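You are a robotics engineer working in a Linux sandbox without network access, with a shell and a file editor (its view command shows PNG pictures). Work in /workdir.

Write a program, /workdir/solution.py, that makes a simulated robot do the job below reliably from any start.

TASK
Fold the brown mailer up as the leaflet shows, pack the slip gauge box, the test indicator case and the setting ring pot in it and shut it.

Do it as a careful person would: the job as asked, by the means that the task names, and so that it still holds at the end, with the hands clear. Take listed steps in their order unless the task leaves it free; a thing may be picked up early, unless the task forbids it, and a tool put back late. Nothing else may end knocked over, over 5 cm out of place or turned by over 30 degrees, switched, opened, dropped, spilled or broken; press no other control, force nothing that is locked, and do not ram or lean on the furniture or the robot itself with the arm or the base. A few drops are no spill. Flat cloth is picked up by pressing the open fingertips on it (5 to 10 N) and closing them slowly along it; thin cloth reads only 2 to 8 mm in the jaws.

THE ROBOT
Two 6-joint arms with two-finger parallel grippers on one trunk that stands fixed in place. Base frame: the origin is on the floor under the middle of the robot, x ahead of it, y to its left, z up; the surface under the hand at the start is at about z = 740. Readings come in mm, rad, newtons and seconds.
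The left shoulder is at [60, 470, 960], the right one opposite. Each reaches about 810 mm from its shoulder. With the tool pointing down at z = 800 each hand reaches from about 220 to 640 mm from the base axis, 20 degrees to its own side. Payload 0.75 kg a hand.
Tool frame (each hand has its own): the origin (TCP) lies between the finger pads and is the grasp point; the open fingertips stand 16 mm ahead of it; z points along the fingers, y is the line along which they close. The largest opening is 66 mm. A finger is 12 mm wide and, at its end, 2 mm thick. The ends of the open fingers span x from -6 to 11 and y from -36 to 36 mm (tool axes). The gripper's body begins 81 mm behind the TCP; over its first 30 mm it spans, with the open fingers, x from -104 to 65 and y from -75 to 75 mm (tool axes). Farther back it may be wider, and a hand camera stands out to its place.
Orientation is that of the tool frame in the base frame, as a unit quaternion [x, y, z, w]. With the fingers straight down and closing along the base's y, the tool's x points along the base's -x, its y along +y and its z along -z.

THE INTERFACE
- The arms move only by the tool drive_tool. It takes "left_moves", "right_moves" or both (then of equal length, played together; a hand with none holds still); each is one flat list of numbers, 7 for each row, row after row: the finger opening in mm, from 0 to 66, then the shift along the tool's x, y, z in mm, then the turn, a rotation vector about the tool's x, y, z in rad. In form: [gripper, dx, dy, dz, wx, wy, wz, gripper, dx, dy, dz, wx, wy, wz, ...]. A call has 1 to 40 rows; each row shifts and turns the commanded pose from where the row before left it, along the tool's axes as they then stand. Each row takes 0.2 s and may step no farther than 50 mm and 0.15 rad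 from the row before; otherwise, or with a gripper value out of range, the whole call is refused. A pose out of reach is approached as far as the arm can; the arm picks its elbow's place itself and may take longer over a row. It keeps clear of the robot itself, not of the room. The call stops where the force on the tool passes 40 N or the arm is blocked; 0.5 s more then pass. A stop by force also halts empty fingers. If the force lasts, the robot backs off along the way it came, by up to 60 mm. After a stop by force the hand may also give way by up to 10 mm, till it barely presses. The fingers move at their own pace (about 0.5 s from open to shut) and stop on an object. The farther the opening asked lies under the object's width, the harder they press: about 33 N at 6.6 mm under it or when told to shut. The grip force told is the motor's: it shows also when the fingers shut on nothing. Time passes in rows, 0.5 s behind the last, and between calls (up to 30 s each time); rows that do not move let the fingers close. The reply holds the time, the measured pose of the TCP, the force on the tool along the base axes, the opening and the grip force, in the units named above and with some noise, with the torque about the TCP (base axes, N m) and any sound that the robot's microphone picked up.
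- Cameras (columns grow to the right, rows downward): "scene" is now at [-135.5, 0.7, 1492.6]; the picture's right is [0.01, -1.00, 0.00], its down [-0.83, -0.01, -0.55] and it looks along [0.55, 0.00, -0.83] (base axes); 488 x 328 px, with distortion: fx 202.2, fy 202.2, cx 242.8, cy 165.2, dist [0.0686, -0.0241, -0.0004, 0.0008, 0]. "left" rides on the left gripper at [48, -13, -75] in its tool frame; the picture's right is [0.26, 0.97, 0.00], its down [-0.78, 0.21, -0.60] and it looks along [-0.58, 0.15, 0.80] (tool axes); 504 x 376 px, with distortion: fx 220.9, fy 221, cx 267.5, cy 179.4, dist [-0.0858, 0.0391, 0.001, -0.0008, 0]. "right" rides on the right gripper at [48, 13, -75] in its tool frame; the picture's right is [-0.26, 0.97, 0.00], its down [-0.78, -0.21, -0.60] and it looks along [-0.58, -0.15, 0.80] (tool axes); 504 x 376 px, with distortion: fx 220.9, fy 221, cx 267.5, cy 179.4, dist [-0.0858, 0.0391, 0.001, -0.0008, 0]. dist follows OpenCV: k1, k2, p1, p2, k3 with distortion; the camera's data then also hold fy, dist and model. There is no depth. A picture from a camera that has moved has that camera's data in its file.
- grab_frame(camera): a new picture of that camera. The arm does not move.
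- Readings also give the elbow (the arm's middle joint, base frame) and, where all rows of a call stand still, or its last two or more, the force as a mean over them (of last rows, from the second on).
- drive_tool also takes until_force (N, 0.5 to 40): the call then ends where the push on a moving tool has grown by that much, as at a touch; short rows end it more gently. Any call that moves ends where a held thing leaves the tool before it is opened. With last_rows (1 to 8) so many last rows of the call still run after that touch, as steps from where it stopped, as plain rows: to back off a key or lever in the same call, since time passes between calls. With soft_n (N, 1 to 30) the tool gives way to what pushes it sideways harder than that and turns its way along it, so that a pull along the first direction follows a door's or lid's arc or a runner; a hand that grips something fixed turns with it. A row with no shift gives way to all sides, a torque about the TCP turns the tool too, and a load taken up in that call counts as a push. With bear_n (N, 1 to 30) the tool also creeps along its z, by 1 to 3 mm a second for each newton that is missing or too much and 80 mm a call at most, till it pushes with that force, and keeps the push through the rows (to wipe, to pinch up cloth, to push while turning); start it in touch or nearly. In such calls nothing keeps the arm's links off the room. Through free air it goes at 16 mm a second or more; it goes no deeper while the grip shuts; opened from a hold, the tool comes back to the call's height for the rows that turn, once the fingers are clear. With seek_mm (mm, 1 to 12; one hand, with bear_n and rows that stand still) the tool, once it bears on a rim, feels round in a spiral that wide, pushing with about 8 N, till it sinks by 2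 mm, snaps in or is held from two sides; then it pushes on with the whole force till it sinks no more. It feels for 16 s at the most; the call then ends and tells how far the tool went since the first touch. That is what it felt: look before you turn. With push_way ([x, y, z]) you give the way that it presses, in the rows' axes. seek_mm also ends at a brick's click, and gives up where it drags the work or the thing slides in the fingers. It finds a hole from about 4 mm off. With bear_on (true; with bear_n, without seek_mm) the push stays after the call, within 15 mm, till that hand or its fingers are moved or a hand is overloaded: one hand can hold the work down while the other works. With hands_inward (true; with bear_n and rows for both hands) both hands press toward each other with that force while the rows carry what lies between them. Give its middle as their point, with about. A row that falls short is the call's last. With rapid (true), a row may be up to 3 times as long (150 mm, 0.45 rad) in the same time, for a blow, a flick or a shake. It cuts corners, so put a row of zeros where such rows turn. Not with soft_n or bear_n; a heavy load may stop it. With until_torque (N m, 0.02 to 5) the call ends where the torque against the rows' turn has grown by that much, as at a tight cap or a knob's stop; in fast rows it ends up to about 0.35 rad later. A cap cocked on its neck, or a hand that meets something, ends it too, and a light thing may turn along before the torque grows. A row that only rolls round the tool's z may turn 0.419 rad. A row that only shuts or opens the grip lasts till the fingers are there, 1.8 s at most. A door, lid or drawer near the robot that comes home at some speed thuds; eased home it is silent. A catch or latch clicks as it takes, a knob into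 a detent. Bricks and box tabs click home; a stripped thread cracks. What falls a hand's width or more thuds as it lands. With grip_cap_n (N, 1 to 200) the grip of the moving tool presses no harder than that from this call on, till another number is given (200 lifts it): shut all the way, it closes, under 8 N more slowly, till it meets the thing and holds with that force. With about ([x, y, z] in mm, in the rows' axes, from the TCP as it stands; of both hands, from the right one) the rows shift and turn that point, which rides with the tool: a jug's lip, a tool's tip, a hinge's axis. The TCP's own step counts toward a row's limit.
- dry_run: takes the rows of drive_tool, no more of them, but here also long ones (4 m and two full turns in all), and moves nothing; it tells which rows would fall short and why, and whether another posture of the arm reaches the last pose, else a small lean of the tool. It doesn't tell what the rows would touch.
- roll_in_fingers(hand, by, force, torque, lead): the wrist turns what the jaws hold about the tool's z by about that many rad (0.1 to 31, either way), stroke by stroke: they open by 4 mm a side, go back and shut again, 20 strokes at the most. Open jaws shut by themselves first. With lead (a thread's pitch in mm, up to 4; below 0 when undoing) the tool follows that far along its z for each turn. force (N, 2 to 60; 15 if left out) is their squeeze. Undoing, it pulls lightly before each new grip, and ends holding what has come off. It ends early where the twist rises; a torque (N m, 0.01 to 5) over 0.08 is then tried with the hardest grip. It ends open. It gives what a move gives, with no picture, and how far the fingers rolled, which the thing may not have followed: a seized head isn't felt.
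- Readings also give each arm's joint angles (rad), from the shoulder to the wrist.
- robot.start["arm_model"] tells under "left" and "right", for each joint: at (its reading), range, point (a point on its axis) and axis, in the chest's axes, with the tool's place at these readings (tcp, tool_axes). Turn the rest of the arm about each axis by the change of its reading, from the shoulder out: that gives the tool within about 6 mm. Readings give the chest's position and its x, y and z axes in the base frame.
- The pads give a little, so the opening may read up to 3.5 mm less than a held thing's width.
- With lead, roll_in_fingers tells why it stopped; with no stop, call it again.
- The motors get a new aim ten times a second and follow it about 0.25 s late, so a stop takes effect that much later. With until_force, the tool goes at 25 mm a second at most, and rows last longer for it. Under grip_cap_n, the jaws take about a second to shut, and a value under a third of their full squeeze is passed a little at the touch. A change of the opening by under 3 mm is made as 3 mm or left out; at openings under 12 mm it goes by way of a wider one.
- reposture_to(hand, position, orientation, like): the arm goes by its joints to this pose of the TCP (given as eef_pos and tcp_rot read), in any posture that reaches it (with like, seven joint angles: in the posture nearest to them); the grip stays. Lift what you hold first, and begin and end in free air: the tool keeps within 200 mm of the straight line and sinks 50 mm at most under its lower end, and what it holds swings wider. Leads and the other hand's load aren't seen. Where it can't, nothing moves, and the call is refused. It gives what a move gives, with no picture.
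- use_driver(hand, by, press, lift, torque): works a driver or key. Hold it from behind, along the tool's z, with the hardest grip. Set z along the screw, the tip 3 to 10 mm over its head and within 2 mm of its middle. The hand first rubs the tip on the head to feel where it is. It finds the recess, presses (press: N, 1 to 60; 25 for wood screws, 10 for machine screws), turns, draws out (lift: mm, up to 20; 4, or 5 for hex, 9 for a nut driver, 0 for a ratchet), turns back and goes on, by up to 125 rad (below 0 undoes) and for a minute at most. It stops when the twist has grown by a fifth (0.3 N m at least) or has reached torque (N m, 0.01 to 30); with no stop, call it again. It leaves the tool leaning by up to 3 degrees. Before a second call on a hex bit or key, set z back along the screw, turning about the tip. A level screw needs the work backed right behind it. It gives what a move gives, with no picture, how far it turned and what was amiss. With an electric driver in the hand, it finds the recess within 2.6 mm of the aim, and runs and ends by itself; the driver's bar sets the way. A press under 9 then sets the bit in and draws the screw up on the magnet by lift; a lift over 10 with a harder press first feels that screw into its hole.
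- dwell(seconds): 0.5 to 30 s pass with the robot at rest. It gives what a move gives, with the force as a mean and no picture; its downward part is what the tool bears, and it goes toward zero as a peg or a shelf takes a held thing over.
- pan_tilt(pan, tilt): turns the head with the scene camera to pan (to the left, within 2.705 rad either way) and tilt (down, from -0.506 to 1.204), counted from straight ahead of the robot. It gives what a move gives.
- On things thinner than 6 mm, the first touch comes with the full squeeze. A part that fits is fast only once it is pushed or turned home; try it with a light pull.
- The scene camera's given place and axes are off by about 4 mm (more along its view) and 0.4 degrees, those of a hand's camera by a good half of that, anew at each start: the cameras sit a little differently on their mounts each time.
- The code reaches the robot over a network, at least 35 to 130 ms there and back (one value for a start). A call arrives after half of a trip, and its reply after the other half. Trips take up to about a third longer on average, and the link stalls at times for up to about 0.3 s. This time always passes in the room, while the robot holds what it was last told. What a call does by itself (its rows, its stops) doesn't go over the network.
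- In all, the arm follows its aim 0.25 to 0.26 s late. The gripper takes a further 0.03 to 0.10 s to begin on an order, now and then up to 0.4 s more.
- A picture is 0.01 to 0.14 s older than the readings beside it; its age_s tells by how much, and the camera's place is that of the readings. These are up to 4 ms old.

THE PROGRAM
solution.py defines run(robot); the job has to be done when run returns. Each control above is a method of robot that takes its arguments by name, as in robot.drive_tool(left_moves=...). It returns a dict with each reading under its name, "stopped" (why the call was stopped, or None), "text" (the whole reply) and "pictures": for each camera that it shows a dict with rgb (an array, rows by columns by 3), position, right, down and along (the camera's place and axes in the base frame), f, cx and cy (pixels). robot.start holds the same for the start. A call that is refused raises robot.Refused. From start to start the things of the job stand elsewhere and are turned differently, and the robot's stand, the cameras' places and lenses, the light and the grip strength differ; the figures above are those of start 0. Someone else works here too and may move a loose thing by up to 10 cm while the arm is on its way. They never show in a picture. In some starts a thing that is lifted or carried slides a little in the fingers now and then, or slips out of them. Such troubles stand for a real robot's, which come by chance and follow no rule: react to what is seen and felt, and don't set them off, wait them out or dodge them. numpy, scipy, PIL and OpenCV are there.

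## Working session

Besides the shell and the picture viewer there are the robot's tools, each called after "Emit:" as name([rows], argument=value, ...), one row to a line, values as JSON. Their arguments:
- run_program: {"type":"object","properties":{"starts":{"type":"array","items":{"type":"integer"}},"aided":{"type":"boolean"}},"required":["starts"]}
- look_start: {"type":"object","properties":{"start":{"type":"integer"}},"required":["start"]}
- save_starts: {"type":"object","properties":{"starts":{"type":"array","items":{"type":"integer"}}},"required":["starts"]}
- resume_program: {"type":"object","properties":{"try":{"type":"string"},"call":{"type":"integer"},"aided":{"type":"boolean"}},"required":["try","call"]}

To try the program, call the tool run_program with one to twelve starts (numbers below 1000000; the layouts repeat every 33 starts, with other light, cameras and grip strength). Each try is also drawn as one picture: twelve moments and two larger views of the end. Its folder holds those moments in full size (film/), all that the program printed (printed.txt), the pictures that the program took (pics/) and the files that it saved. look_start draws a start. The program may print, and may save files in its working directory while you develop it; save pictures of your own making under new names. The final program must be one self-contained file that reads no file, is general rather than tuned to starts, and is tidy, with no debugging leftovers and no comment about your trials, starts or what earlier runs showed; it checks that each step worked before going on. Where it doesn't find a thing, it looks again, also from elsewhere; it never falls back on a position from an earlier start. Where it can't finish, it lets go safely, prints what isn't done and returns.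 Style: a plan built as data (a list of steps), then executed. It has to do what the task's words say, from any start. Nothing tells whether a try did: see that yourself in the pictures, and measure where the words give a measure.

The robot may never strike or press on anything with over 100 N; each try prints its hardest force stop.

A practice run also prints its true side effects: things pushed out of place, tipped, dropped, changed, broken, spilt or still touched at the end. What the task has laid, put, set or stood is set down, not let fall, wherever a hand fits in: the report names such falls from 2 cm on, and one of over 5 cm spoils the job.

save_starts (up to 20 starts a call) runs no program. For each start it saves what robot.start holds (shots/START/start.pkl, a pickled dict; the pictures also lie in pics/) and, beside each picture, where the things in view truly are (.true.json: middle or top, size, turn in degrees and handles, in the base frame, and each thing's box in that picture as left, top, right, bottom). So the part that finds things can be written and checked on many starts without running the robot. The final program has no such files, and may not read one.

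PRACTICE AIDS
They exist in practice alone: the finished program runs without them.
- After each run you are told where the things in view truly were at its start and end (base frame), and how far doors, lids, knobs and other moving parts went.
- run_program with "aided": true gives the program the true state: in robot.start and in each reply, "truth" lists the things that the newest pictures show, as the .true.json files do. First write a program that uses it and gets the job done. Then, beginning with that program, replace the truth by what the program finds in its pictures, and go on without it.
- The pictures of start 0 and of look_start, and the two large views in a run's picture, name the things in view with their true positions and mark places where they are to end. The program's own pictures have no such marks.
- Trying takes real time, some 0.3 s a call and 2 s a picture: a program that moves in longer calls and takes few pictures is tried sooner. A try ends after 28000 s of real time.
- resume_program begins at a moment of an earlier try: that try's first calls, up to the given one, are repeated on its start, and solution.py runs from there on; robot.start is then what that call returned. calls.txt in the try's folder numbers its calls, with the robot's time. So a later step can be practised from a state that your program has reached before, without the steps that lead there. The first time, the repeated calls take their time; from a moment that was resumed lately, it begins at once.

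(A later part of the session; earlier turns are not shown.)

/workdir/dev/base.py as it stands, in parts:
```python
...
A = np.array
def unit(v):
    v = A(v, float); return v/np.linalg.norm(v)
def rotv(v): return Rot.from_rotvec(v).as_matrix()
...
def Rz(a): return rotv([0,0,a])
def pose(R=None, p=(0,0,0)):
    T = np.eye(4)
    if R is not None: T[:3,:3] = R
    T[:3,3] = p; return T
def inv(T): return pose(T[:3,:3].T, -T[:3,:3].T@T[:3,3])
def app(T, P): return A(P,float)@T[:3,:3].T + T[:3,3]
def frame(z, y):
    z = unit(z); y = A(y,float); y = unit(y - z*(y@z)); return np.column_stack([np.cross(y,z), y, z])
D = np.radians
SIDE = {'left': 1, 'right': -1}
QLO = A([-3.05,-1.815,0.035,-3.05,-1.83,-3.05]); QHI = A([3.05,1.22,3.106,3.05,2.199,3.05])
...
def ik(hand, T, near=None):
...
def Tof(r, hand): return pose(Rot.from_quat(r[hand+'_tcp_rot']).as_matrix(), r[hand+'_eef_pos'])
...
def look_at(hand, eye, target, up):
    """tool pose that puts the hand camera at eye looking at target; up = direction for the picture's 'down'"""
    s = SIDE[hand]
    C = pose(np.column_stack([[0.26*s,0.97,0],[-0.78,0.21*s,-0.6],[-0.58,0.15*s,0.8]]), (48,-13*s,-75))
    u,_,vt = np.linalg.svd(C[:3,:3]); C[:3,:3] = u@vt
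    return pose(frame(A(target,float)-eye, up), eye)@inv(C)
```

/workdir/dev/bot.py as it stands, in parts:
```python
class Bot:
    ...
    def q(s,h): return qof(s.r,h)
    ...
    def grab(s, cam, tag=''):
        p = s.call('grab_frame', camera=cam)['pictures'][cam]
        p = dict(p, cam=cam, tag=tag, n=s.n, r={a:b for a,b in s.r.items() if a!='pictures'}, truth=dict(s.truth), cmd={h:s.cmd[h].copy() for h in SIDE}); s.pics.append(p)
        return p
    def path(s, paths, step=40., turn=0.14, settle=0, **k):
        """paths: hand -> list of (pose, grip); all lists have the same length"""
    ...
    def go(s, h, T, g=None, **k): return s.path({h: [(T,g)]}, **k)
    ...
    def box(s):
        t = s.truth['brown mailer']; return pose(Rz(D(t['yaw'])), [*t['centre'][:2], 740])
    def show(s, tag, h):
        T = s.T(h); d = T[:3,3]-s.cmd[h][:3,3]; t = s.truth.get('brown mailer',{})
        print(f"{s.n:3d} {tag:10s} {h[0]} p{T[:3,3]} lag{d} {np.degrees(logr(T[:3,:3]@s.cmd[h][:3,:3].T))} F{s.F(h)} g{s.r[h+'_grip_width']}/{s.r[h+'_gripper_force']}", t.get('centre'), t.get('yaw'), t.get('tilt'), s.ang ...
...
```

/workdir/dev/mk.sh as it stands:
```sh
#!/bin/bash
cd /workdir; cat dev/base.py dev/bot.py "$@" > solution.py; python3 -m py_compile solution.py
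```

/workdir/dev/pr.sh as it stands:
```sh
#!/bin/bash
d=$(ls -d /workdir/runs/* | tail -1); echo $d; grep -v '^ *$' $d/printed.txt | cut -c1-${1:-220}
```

View /tmp/m.png

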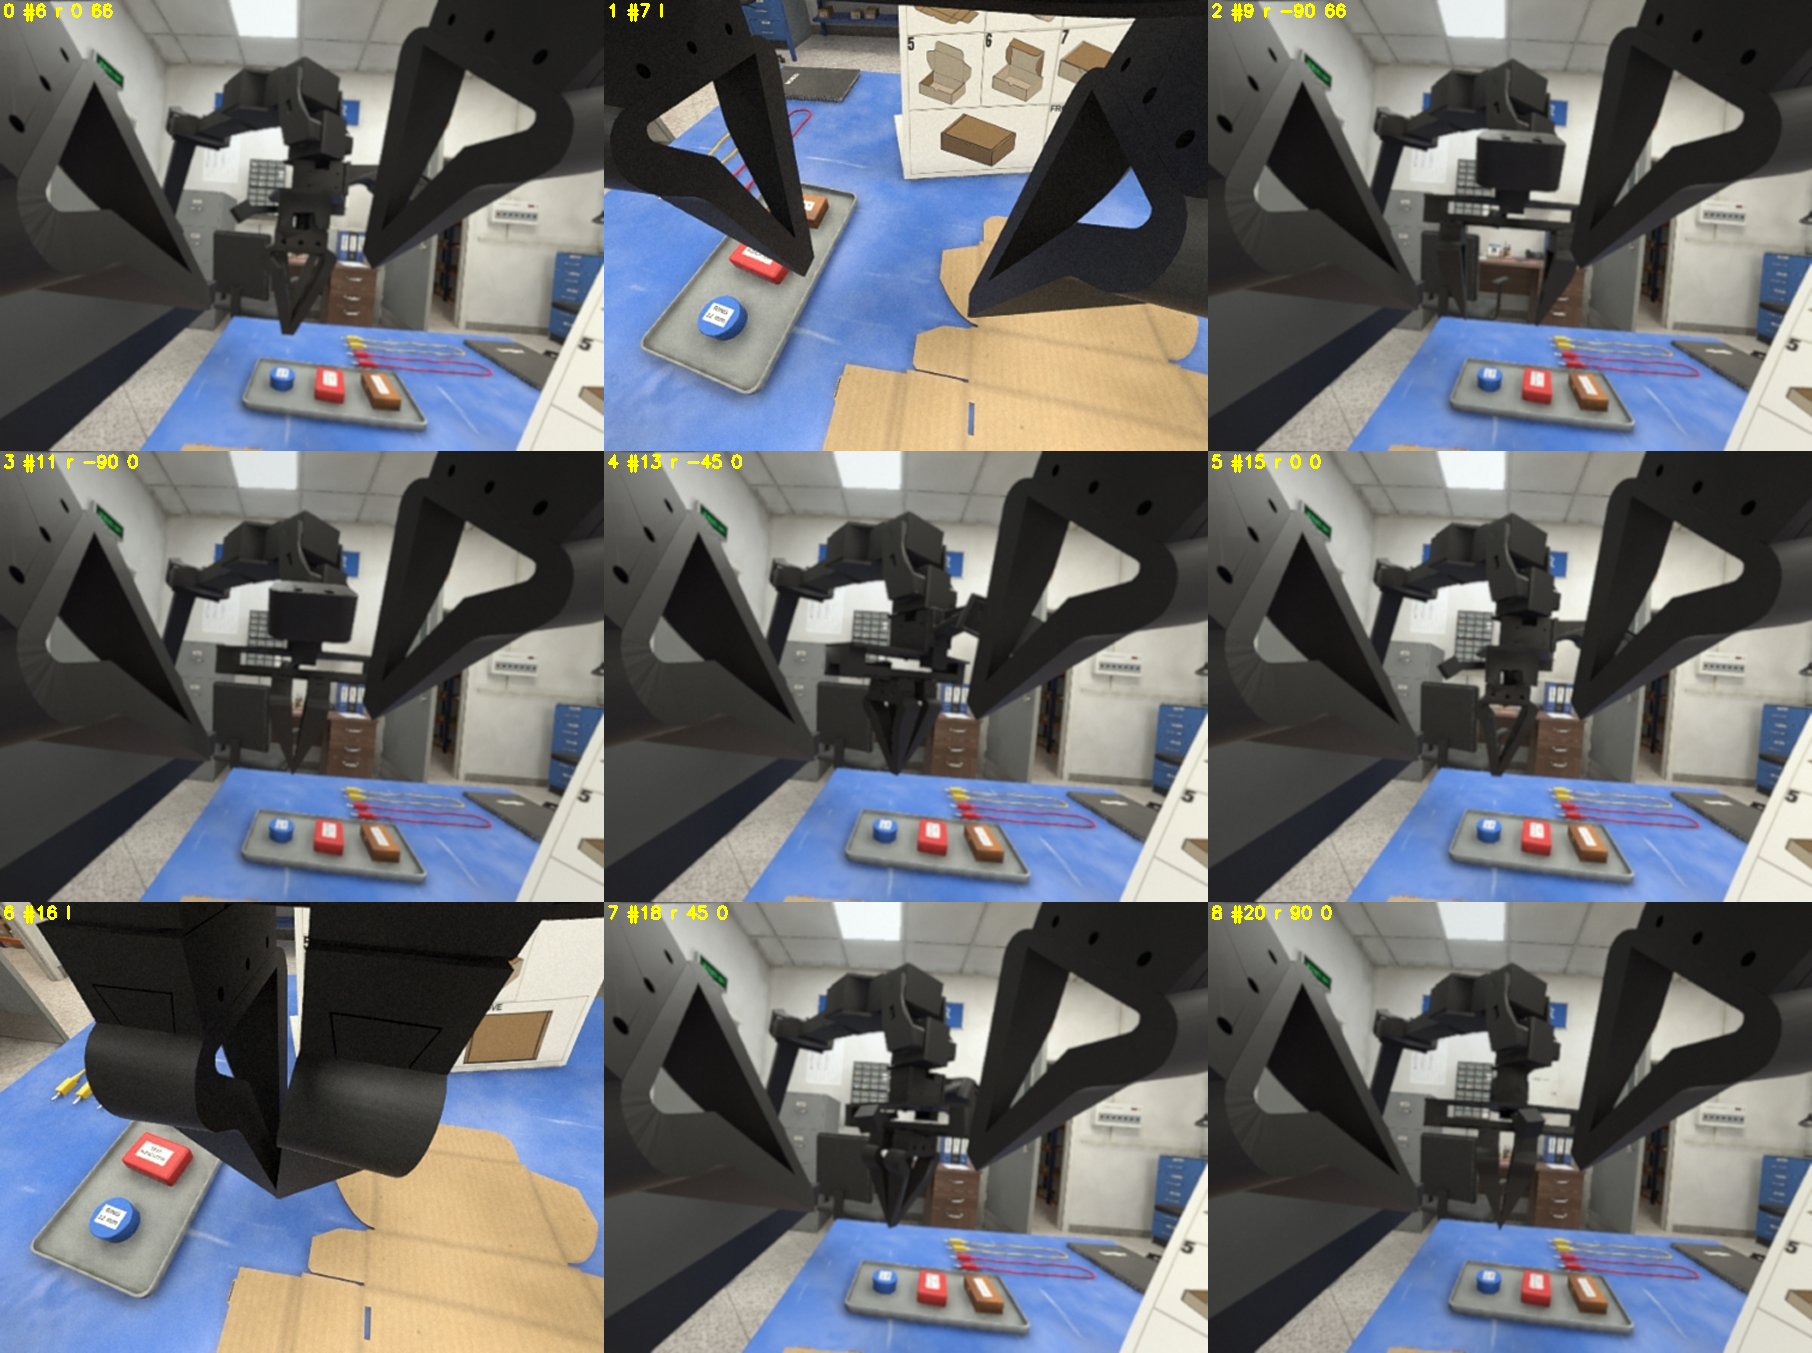

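```bash
cd /workdir; cat > dev/e1.py <<'E'
def main(b):
    P = A([430,-330,880.])+[0,230,0]
    z = unit([0.35,-1,0])
    c = P - 50*z
    def view(eye):
        return look_at('right', eye, c, [z[1],-z[0],0]), look_at('right', eye, c, [-z[1],z[0],0])
    Tr = view(c+[0,0,190])[1]
    print(Tr, ik('right',Tr))
    b.go('right', pose(None,[0,-120,60])@Tr)
    T0 = pose(frame(z,[1,0,0]),P)
    if T0[2,0] > 0: T0 = T0@pose(Rz(np.pi))
    print(ik('left',T0))
    b.go('left', pose(None,[0,100,60])@T0); b.go('left', T0)
    b.go('right', Tr, settle=3); b.show('view','right')
    for a,g in ((0,66),(0,0),(90,0),(90,66)):
        b.go('left', T0@pose(Rz(D(a))), g, settle=4); b.show('l','left'); b.grab('right',f'{a} {g}')
    b.go('left', T0, 0, settle=4)
    b.go('left', T0@pose(Rz(D(-90))), 0, settle=4); b.show('l','left'); b.grab('right',f'-90')
    b.grab('scene')
E
dev/mk.sh dev/e1.py
```

```text
(no output)
```

Emit:
run_program(starts=[24])

```text
start 24: the program ran to its end; ended at 24 s after 16 calls; force stops 0; side effects: none; picture: runs/006_start24/film.png
truly, at the start (base frame, mm): brown mailer middle [348.0, -96.0, 741.0], turned -87.0 degrees; slip gauge box middle [553.0, 241.0, 754.0], turned -89.0 degrees; brown mailer inside top [352.0, -96.0, 743.0], turned -87.0 degrees; test indicator case middle [473.0, 246.0, 754.0], turned -98.0 degrees; setting ring pot middle [395.0, 250.0, 754.0], turned -93.0 degrees; outgoing tray middle [473.0, 246.0, 747.0], turned -93.0 degrees; red banana plug middle [552.0, 345.0, 746.0], turned -90.0 degrees; red banana plug middle [552.0, 385.0, 746.0], turned -90.0 degrees; yellow banana plug middle [552.0, 430.0, 746.0], turned -90.0 degrees; brown mailer front wall middle [265.0, -99.0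, 741.0], turned to 0.0 degrees (shut 90.0, open 0.0); brown mailer left front ear middle [261.0, 20.0, 741.0], turned to -0.0 degrees (shut 90.0, open 0.0); brown mailer left outer wall middle [342.0, 29.0, 741.0], turned to -0.0 degrees (shut 90.0, open 0.0); brown mailer left inner wall middle [340.0, 88.0, 741.0], turned to 0.0 degrees (shut 90.0, open 0.0); brown mailer left wall top middle [341.0, 59.0, 741.0], turned to 0.0 degrees (shut 90.0, open 0.0); brown mailer right front ear middle [272.0, -219.0, 741.0], turned to -0.0 degrees (shut 90.0, open 0.0); brown mailer back wall middle [431.0, -92.0, 741.0], turned to -0.0 degrees (shut 90.0, open 0.0)
truly, at the end (base frame, mm): brown mailer middle [348.0, -96.0, 741.0], turned -87.0 degrees; slip gauge box middle [553.0, 241.0, 754.0], turned -89.0 degrees; brown mailer inside top [352.0, -96.0, 743.0], turned -87.0 degrees; test indicator case middle [473.0, 246.0, 754.0], turned -98.0 degrees; setting ring pot middle [395.0, 250.0, 754.0], turned -93.0 degrees; brown mailer back wall middle [431.0, -92.0, 741.0], turned to -0.0 degrees (shut 90.0, open 0.0); brown mailer lid middle [512.0, -88.0, 741.0], turned to -0.0 degrees (shut 90.0, open 0.0); brown mailer right back ear middle [435.0, -212.0, 741.0], turned to 0.0 degrees (shut 90.0, open 0.0); brown mailer right lid wing middle [518.0, -194.0, 741.0], turned to 0.0 degrees (shut 90.0, open 0.0); brown mailer left back ear middle [424.0, 27.0, 741.0], turned to 0.0 degrees (shut 90.0, open 0.0); brown mailer right outer wall middle [353.0, -221.0, 741.0], turned to -0.0 degrees (shut 90.0, open 0.0); brown mailer left lid wing middle [509.0, 18.0, 741.0], turned to 0.0 degrees (shut 90.0, open 0.0); brown mailer tuck flap middle [590.0, -85.0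, 741.0], turned to -0.0 degrees (shut 90.0, open 0.0); brown mailer left outer wall middle [342.0, 29.0, 741.0], turned to -0.0 degrees (shut 90.0, open 0.0); brown mailer right wall top middle [355.0, -250.0, 741.0], turned to 0.0 degrees (shut 90.0, open 0.0); brown mailer front wall middle [265.0, -99.0, 741.0], turned to 0.0 degrees (shut 90.0, open 0.0)
truly, parts that move: brown mailer front wall turns from 90 (shut) to 0 (open) degrees: 0 at the start, 0 to 0 on the way, 0 at the end; brown mailer left front ear turns from 90 (shut) to 0 (open) degrees: -0 at the start, -0 to -0 on the way, -0 at the end; brown mailer left outer wall turns from 90 (shut) to 0 (open) degrees: -0 at the start, -0 to -0 on the way, -0 at the end; brown mailer left inner wall turns from 90 (shut) to 0 (open) degrees: 0 at the start, 0 to 0 on the way, 0 at the end; brown mailer left wall top turns from 90 (shut) to 0 (open) degrees: 0 at the start, 0 to 0 on the way, 0 at the end; brown mailer right front ear turns from 90 (shut) to 0 (open) degrees: -0 at the start, -0 to -0 on the way, -0 at the end; brown mailer back wall turns from 90 (shut) to 0 (open) degrees: -0 at the start, -0 to -0 on the way, -0 at the end; brown mailer right outer wall turns from 90 (shut) to 0 (open) degrees: -0 at the start, -0 to -0 on the way, -0 at the end
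```

```bash
cd /workdir; dev/pr.sh; dev/mont.py - 3 1.2
```

```text
/workdir/runs/006_start24
[[ -0.6  -0.5  -0.6 408.9]
 [ -0.5   0.8  -0.2 -54.8]
 [  0.6   0.2  -0.8 980.1]
 [  0.    0.    0.    1. ]] None
[ 0.9  0.9  1.4  2.7  0.8 -2.8]
  4 view       r p[ 372.2 -139.1 1040.6] lag[-36.7 -84.3  60.5] [  0.9 -10.9  -9.7] F[-4.  -4.7 -1.8] g65.9/0.2 None None None {} 
  5 l          l p[430.  -99.4 879.3] lag[ 0.   0.6 -0.7] [ 0.5 -0.1  0. ] F[-2.1  2.9  1.7] g65.9/0.1 None None None {} 
  7 l          l p[430.  -99.5 879.3] lag[ 0.   0.5 -0.7] [ 0.6 -0.3  0. ] F[-2.1  2.6  1.6] g0.0/17.6 None None None {} 
  9 l          l p[432.3 -99.8 880.4] lag[2.3 0.2 0.4] [-24.1  71.4  -0.3] F[-3.3  2.6  1.5] g0.0/17.5 None None None {} 
 11 l          l p[432.3 -99.9 880.7] lag[2.3 0.1 0.7] [-24.2  71.4  -0.3] F[-0.4  0.3  0.6] g65.9/0.0 None None None {} 
 14 l          l p[ 432.8 -100.2  879.4] lag[ 2.8 -0.2 -0.6] [-23.7  70.6  -0.1] F[-1.1  1.2  1.5] g0.0/16.8 None None None {} 
```

View /tmp/m.png

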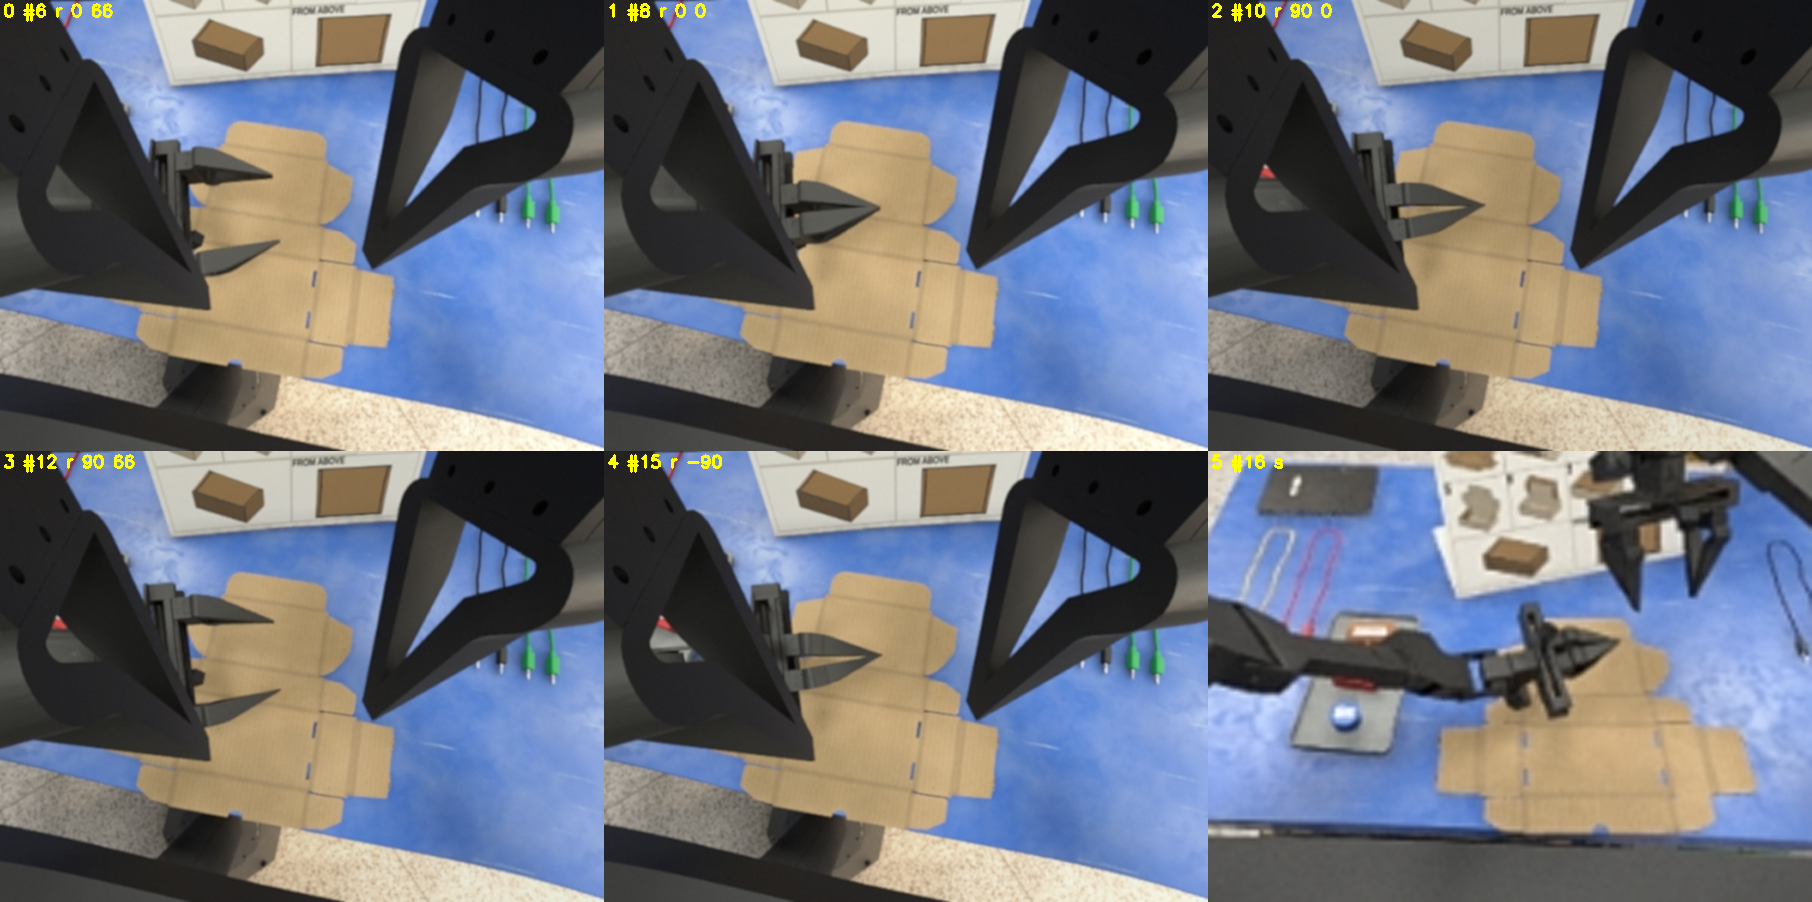

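```bash
cd /workdir; cat >> dev/base.py <<'E'
def camT(p):
    u,_,vt = np.linalg.svd(np.column_stack([p['right'],p['down'],p['along']])); return pose(u@vt, p['position'])
def project(p, Pc):
    z = np.maximum(Pc[...,2], 1e-3); x = Pc[...,0]/z; y = Pc[...,1]/z; k1,k2,p1,p2,k3 = p['dist']
    r2 = np.minimum(x*x+y*y, 4); g = 1+r2*(k1+r2*(k2+r2*k3))
    return np.stack([p['f']*(x*g+2*p1*x*y+p2*(r2+2*x*x))+p['cx'], p['fy']*(y*g+p1*(r2+2*y*y)+2*p2*x*y)+p['cy']], -1)
E
cat > /tmp/t.py <<'E'
import sys; sys.path.insert(0,'/workdir/dev')
from base import *; import glob
def rect(run,i,ax):
    p=pickle.load(open(glob.glob(f'/workdir/runs/{run}*/log.pkl')[0],'rb'))['pics'][i]
    T=inv(camT(p))@Tof(p['r'],'left'); s=3
    u,z=np.meshgrid(np.arange(-120,90,1/s),np.arange(-200,40,1/s)); P=np.zeros(u.shape+(3,)); P[...,ax]=u; P[...,2]=z
    uv=project(p,app(T,P)).astype(np.float32)
    im=cv2.remap(np.ascontiguousarray(p['rgb'][:,:,::-1]),uv[...,0],uv[...,1],cv2.INTER_CUBIC)
    im=(255*(im/255.)**0.6).astype(np.uint8)
    for a in range(-120,90,20): cv2.line(im,((a+120)*s,0),((a+120)*s,999),(0,0,255),1); cv2.putText(im,str(a),((a+120)*s,12),0,0.4,(0,255,255))
    for a in range(-200,40,20): cv2.line(im,(0,(a+200)*s),(999,(a+200)*s),(0,0,255),1); cv2.putText(im,str(a),(0,(a+200)*s),0,0.4,(0,255,255))
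    return im
cv2.imwrite('/tmp/m.png',np.vstack([np.hstack([rect('006',2,1),rect('006',3,1),rect('005',5,0)]),np.hstack([rect('005',3,1),rect('005',8,1),rect('005',9,1)])]))
E
python3 /tmp/t.py
```

```text
(no output)
```

View /tmp/m.png

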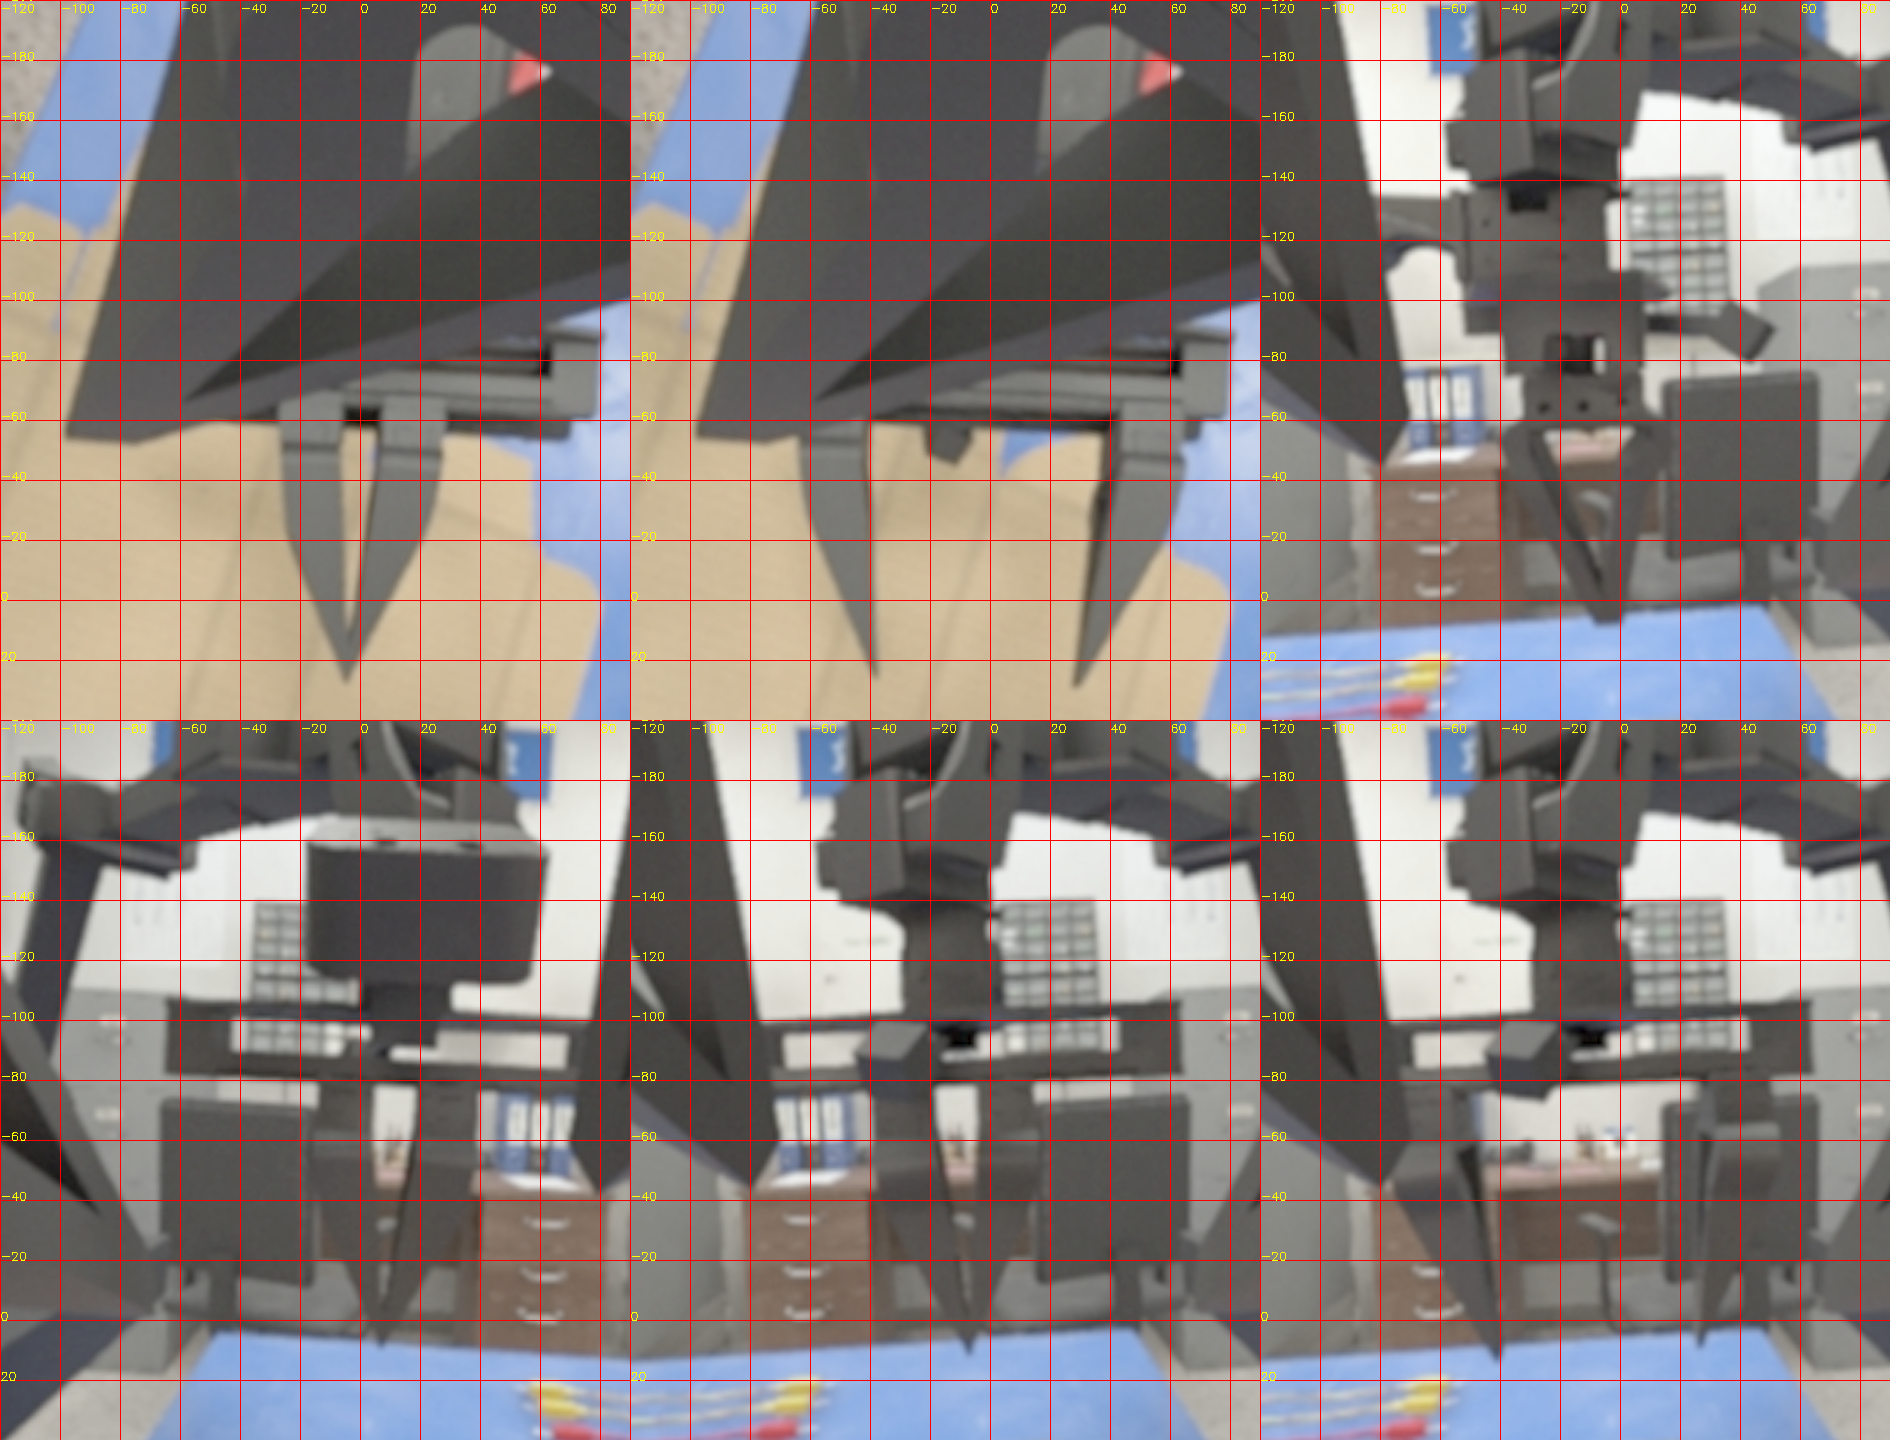

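```bash
cd /workdir; cat > dev/e2.py <<'E'
def main(b):
    rng = np.random.default_rng(1)
    B = b.box()
    park = {'left': pose(frame([0,0,-1],[0,1,0]),[330,380,1000]), 'right': pose(frame([0,0,-1],[0,1,0]),[330,-430,1000])}
    for h,o in (('right','left'),('left','right')):
        b.go(o, park[o]); b.go(h, pose(None,[0,0,0])@b.cmd[h])
        n = 0
        while n < 22:
            tip = app(B,[rng.uniform(-150,150), rng.uniform(-110,150), rng.uniform(50,200)])
            sh = A([60,470*SIDE[h]]); az = np.arctan2(*(tip[:2]-sh)[::-1])
            R = rotv(rng.normal(0,0.3,3)*[1,1,0])@Rz(az+rng.uniform(-2,2))@frame([0,0,-1],[0,1,0])
            T = pose(R, tip); q = ik(h,T)
            if q is None or (q<QLO+0.2).any() or (q>QHI-0.2).any() or q[2]<0.6 or q[4]<0.4 or R[2,2]>-0.75 or tip[0]>480: continue
            C = T@inv(look_at(h,[0,0,0],[0,0,1],[0,1,0])); c = app(inv(C), app(B,[0,30,0]))
            if abs(c[0]/c[2])>0.5 or not -0.75<c[1]/c[2]<-0.05: continue
            if np.abs(q-b.q(h)).max()>2.2: continue
            b.go(h, T, 66, settle=3); b.show('p',h); b.grab(h); n += 1
    b.go('left', park['left']); b.grab('scene')
E
dev/mk.sh dev/e2.py
```

```text
(no output)
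```

Emit:
run_program(starts=[24], aided=true)

```text
start 24: the program ran to its end; ended at 140 s after 94 calls; force stops 0; side effects: none; picture: runs/007_start24/film.png
truly, at the start (base frame, mm): brown mailer middle [348.0, -96.0, 741.0], turned -87.0 degrees; slip gauge box middle [553.0, 241.0, 754.0], turned -89.0 degrees; brown mailer inside top [352.0, -96.0, 743.0], turned -87.0 degrees; test indicator case middle [473.0, 246.0, 754.0], turned -98.0 degrees; setting ring pot middle [395.0, 250.0, 754.0], turned -93.0 degrees; outgoing tray middle [473.0, 246.0, 747.0], turned -93.0 degrees; red banana plug middle [552.0, 345.0, 746.0], turned -90.0 degrees; red banana plug middle [552.0, 385.0, 746.0], turned -90.0 degrees; yellow banana plug middle [552.0, 430.0, 746.0], turned -90.0 degrees; brown mailer front wall middle [265.0, -99.0, 741.0], turned to 0.0 degrees (shut 90.0, open 0.0); brown mailer left front ear middle [261.0, 20.0, 741.0], turned to -0.0 degrees (shut 90.0, open 0.0); brown mailer left outer wall middle [342.0, 29.0, 741.0], turned to -0.0 degrees (shut 90.0, open 0.0); brown mailer left inner wall middle [340.0, 88.0, 741.0], turned to 0.0 degrees (shut 90.0, open 0.0); brown mailer left wall top middle [341.0, 59.0, 741.0], turned to 0.0 degrees (shut 90.0, open 0.0); brown mailer right front ear middle [272.0, -219.0, 741.0], turned to -0.0 degrees (shut 90.0, open 0.0); brown mailer back wall middle [431.0, -92.0, 741.0], turned to -0.0 degrees (shut 90.0, open 0.0)
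truly, at the end (base frame, mm): brown mailer middle [348.0, -96.0, 741.0], turned -87.0 degrees; slip gauge box middle [553.0, 241.0, 754.0], turned -89.0 degrees; brown mailer inside top [352.0, -96.0, 743.0], turned -87.0 degrees; test indicator case middle [473.0, 246.0, 754.0], turned -98.0 degrees; setting ring pot middle [395.0, 250.0, 754.0], turned -93.0 degrees; brown mailer right inner wall middle [356.0, -280.0, 741.0], turned to 0.0 degrees (shut 90.0, open 0.0); brown mailer right wall top middle [355.0, -250.0, 741.0], turned to 0.0 degrees (shut 90.0, open 0.0); brown mailer right outer wall middle [353.0, -221.0, 741.0], turned to -0.0 degrees (shut 90.0, open 0.0); brown mailer right front ear middle [272.0, -219.0, 741.0], turned to -0.0 degrees (shut 90.0, open 0.0); black banana plug middle [552.0, -425.0, 746.0], turned -90.0 degrees; black banana plug middle [552.0, -465.0, 746.0], turned -90.0 degrees; green banana plug middle [552.0, -510.0, 746.0], turned -90.0 degrees; brown mailer right back ear middle [435.0, -212.0, 741.0], turned to 0.0 degrees (shut 90.0, open 0.0); green banana plug middle [552.0, -550.0, 746.0], turned -90.0 degrees; brown mailer right lid wing middle [518.0, -194.0, 741.0], turned to 0.0 degrees (shut 90.0, open 0.0); brown mailer front wall middle [265.0, -99.0, 741.0], turned to 0.0 degrees (shut 90.0, open 0.0)
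truly, parts that move: brown mailer front wall turns from 90 (shut) to 0 (open) degrees: 0 at the start, 0 to 0 on the way, 0 at the end; brown mailer left front ear turns from 90 (shut) to 0 (open) degrees: -0 at the start, -0 to -0 on the way, -0 at the end; brown mailer left outer wall turns from 90 (shut) to 0 (open) degrees: -0 at the start, -0 to -0 on the way, -0 at the end; brown mailer left inner wall turns from 90 (shut) to 0 (open) degrees: 0 at the start, 0 to 0 on the way, 0 at the end; brown mailer left wall top turns from 90 (shut) to 0 (open) degrees: 0 at the start, 0 to 0 on the way, 0 at the end; brown mailer right front ear turns from 90 (shut) to 0 (open) degrees: -0 at the start, -0 to -0 on the way, -0 at the end; brown mailer back wall turns from 90 (shut) to 0 (open) degrees: -0 at the start, -0 to -0 on the way, -0 at the end; brown mailer right outer wall turns from 90 (shut) to 0 (open) degrees: -0 at the start, -0 to -0 on the way, -0 at the end
```

```bash
cd /workdir; dev/pr.sh 90 | head -14; dev/mont.py - 6 0.6 0:24
```

```text
/workdir/runs/007_start24
  3 p          r p[ 306.7 -124.7  917.1] lag[-0.4  1.4  1.1] [ 0.1 -0.1  0.3] F[1.2 1.8 0.
  5 p          r p[ 243.4 -101.9  860.6] lag[ 0.8  0.8 -3.4] [-0.5  0.1 -0.4] F[ 1.6  3.3 
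  7 p          r p[262.1  43.8 846.5] lag[0.8 0.9 2.5] [-0.  -0.2  0.3] F[-1.2 -4.7  0.6] 
  9 p          r p[261.4 -37.3 893.2] lag[ 1.2 -0.3 -7.9] [-1.   0.2 -0.4] F[ 1.2  4.2 -0.
 11 p          r p[ 282.8 -155.8  845.4] lag[ 1.1 -0.7 -2.4] [-0.3  0.1  0.1] F[ 1.4  2.7 
 13 p          r p[ 418.6 -143.1  815.7] lag[-2.1  0.3  1.1] [ 0.3 -0.1 -0.2] F[-2.1 -2.4 
 15 p          r p[ 336.7 -228.6  900.6] lag[ 0.8  2.3 -2.7] [0.3 0.5 0.2] F[ 2.6  1.5 -0.
 17 p          r p[381.9 -58.7 885.3] lag[0.  1.2 2.3] [ 0.3  0.2 -0.1] F[-2.6 -3.2 -0.1] 
 19 p          r p[250.4 -60.8 882.7] lag[-0.8 -0.  -3.3] [-0.4  0.3  0.3] F[ 0.6  0.5 -0.
 21 p          r p[318.5 -99.1 820.8] lag[1.3 3.1 4.6] [ 0.6 -0.4 -0.1] F[0.  0.1 1.5] g65
 23 p          r p[348.    6.3 858.2] lag[0.4 0.4 2.3] [0.3 0.2 0.3] F[-3.  -4.8  0.1] g65
 25 p          r p[329.7 -66.1 927.9] lag[ 2.   1.3 -8.2] [-0.4  0.6  0. ] F[ 3.4  3.6 -0.
 27 p          r p[398.3 -23.8 912.8] lag[1.  0.9 2.4] [0.4 0.1 0. ] F[-3.7 -5.1 -0.7] g65
```

View /tmp/m.png

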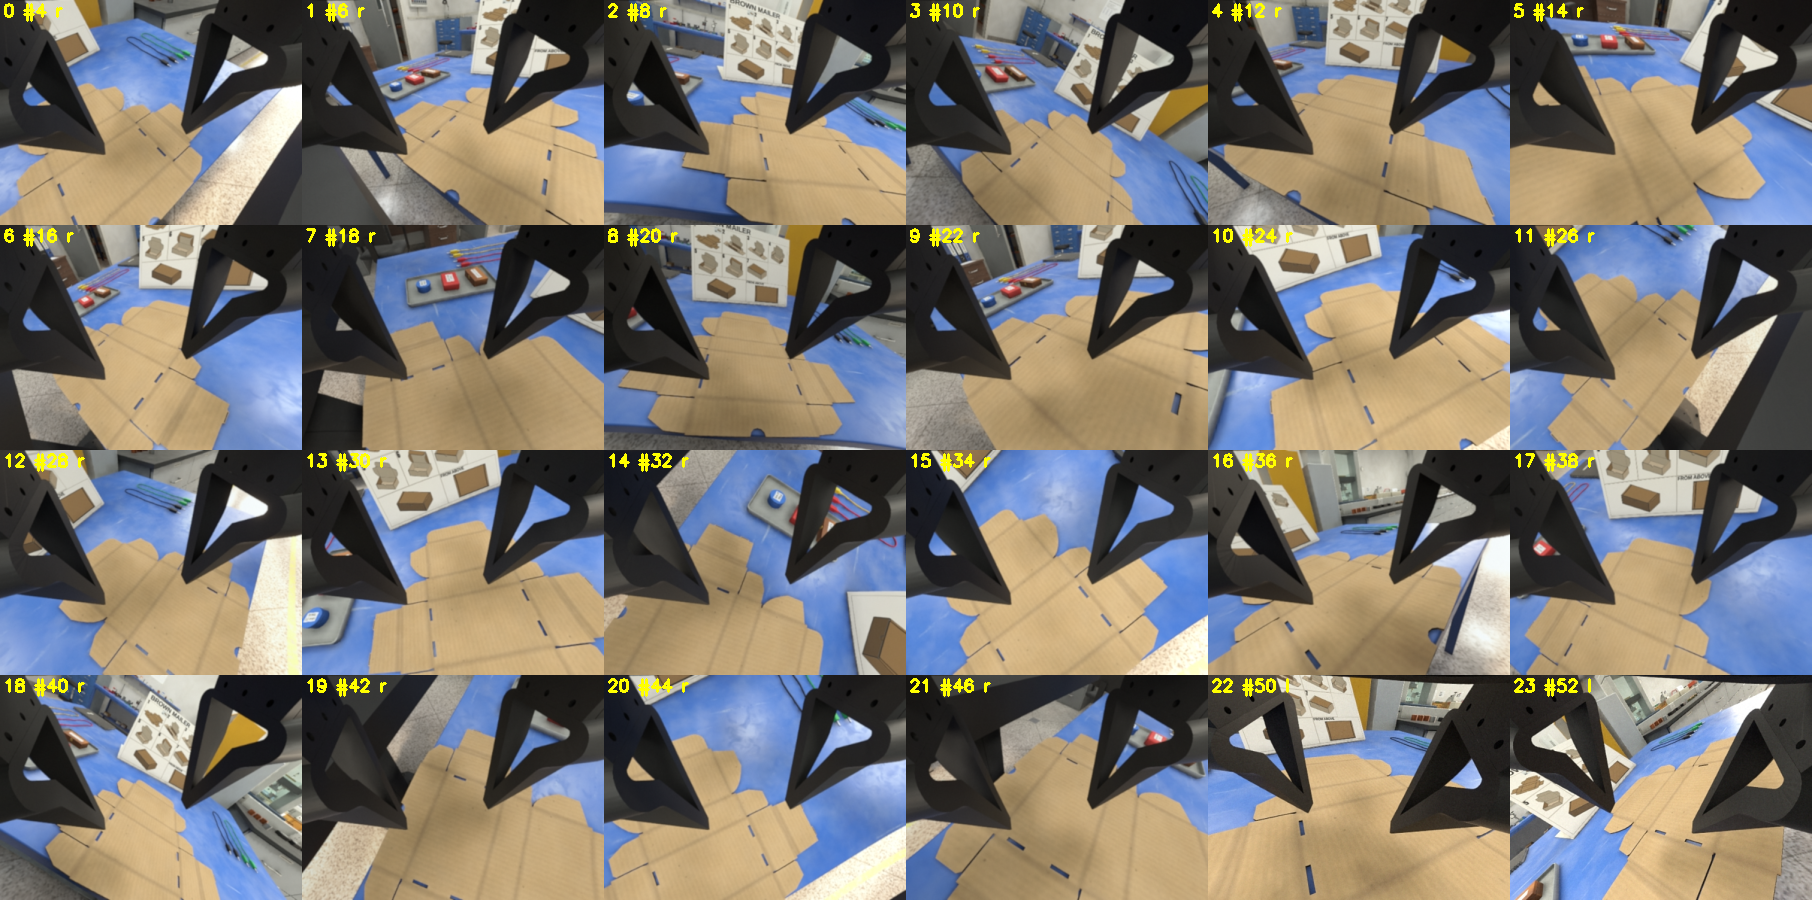

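```bash
cd /workdir; cat > /tmp/t.py <<'E'
import sys; sys.path.insert(0,'/workdir/dev')
from base import *; import glob
L=pickle.load(open(glob.glob(f'/workdir/runs/007*/log.pkl')[0],'rb'))['pics']
B=pose(Rz(D(-87.4)),[348,-96,740])
def rect(p,s=2):
    T=inv(camT(p))@B
    x,y=np.meshgrid(np.arange(-230,230,1/s),np.arange(285,-130,-1/s)); P=np.dstack([x,y,x*0+3])
    uv=project(p,app(T,P)).astype(np.float32)
    im=cv2.remap(np.ascontiguousarray(p['rgb'][:,:,::-1]),uv[...,0],uv[...,1],cv2.INTER_CUBIC)
    for a in (-210,-158,-151,-98,98,151,158,210): cv2.line(im,((a+230)*s,0),((a+230)*s,9999),(0,0,255),1)
    for a in (-109,-56,56,109,219,265): cv2.line(im,(0,(285-a)*s),(9999,(285-a)*s),(0,0,255),1)
    return im
cv2.imwrite('/tmp/m.png',np.hstack([rect(L[i]) for i in (8,15)]))
E
python3 /tmp/t.py
```

```text
(no output)
```

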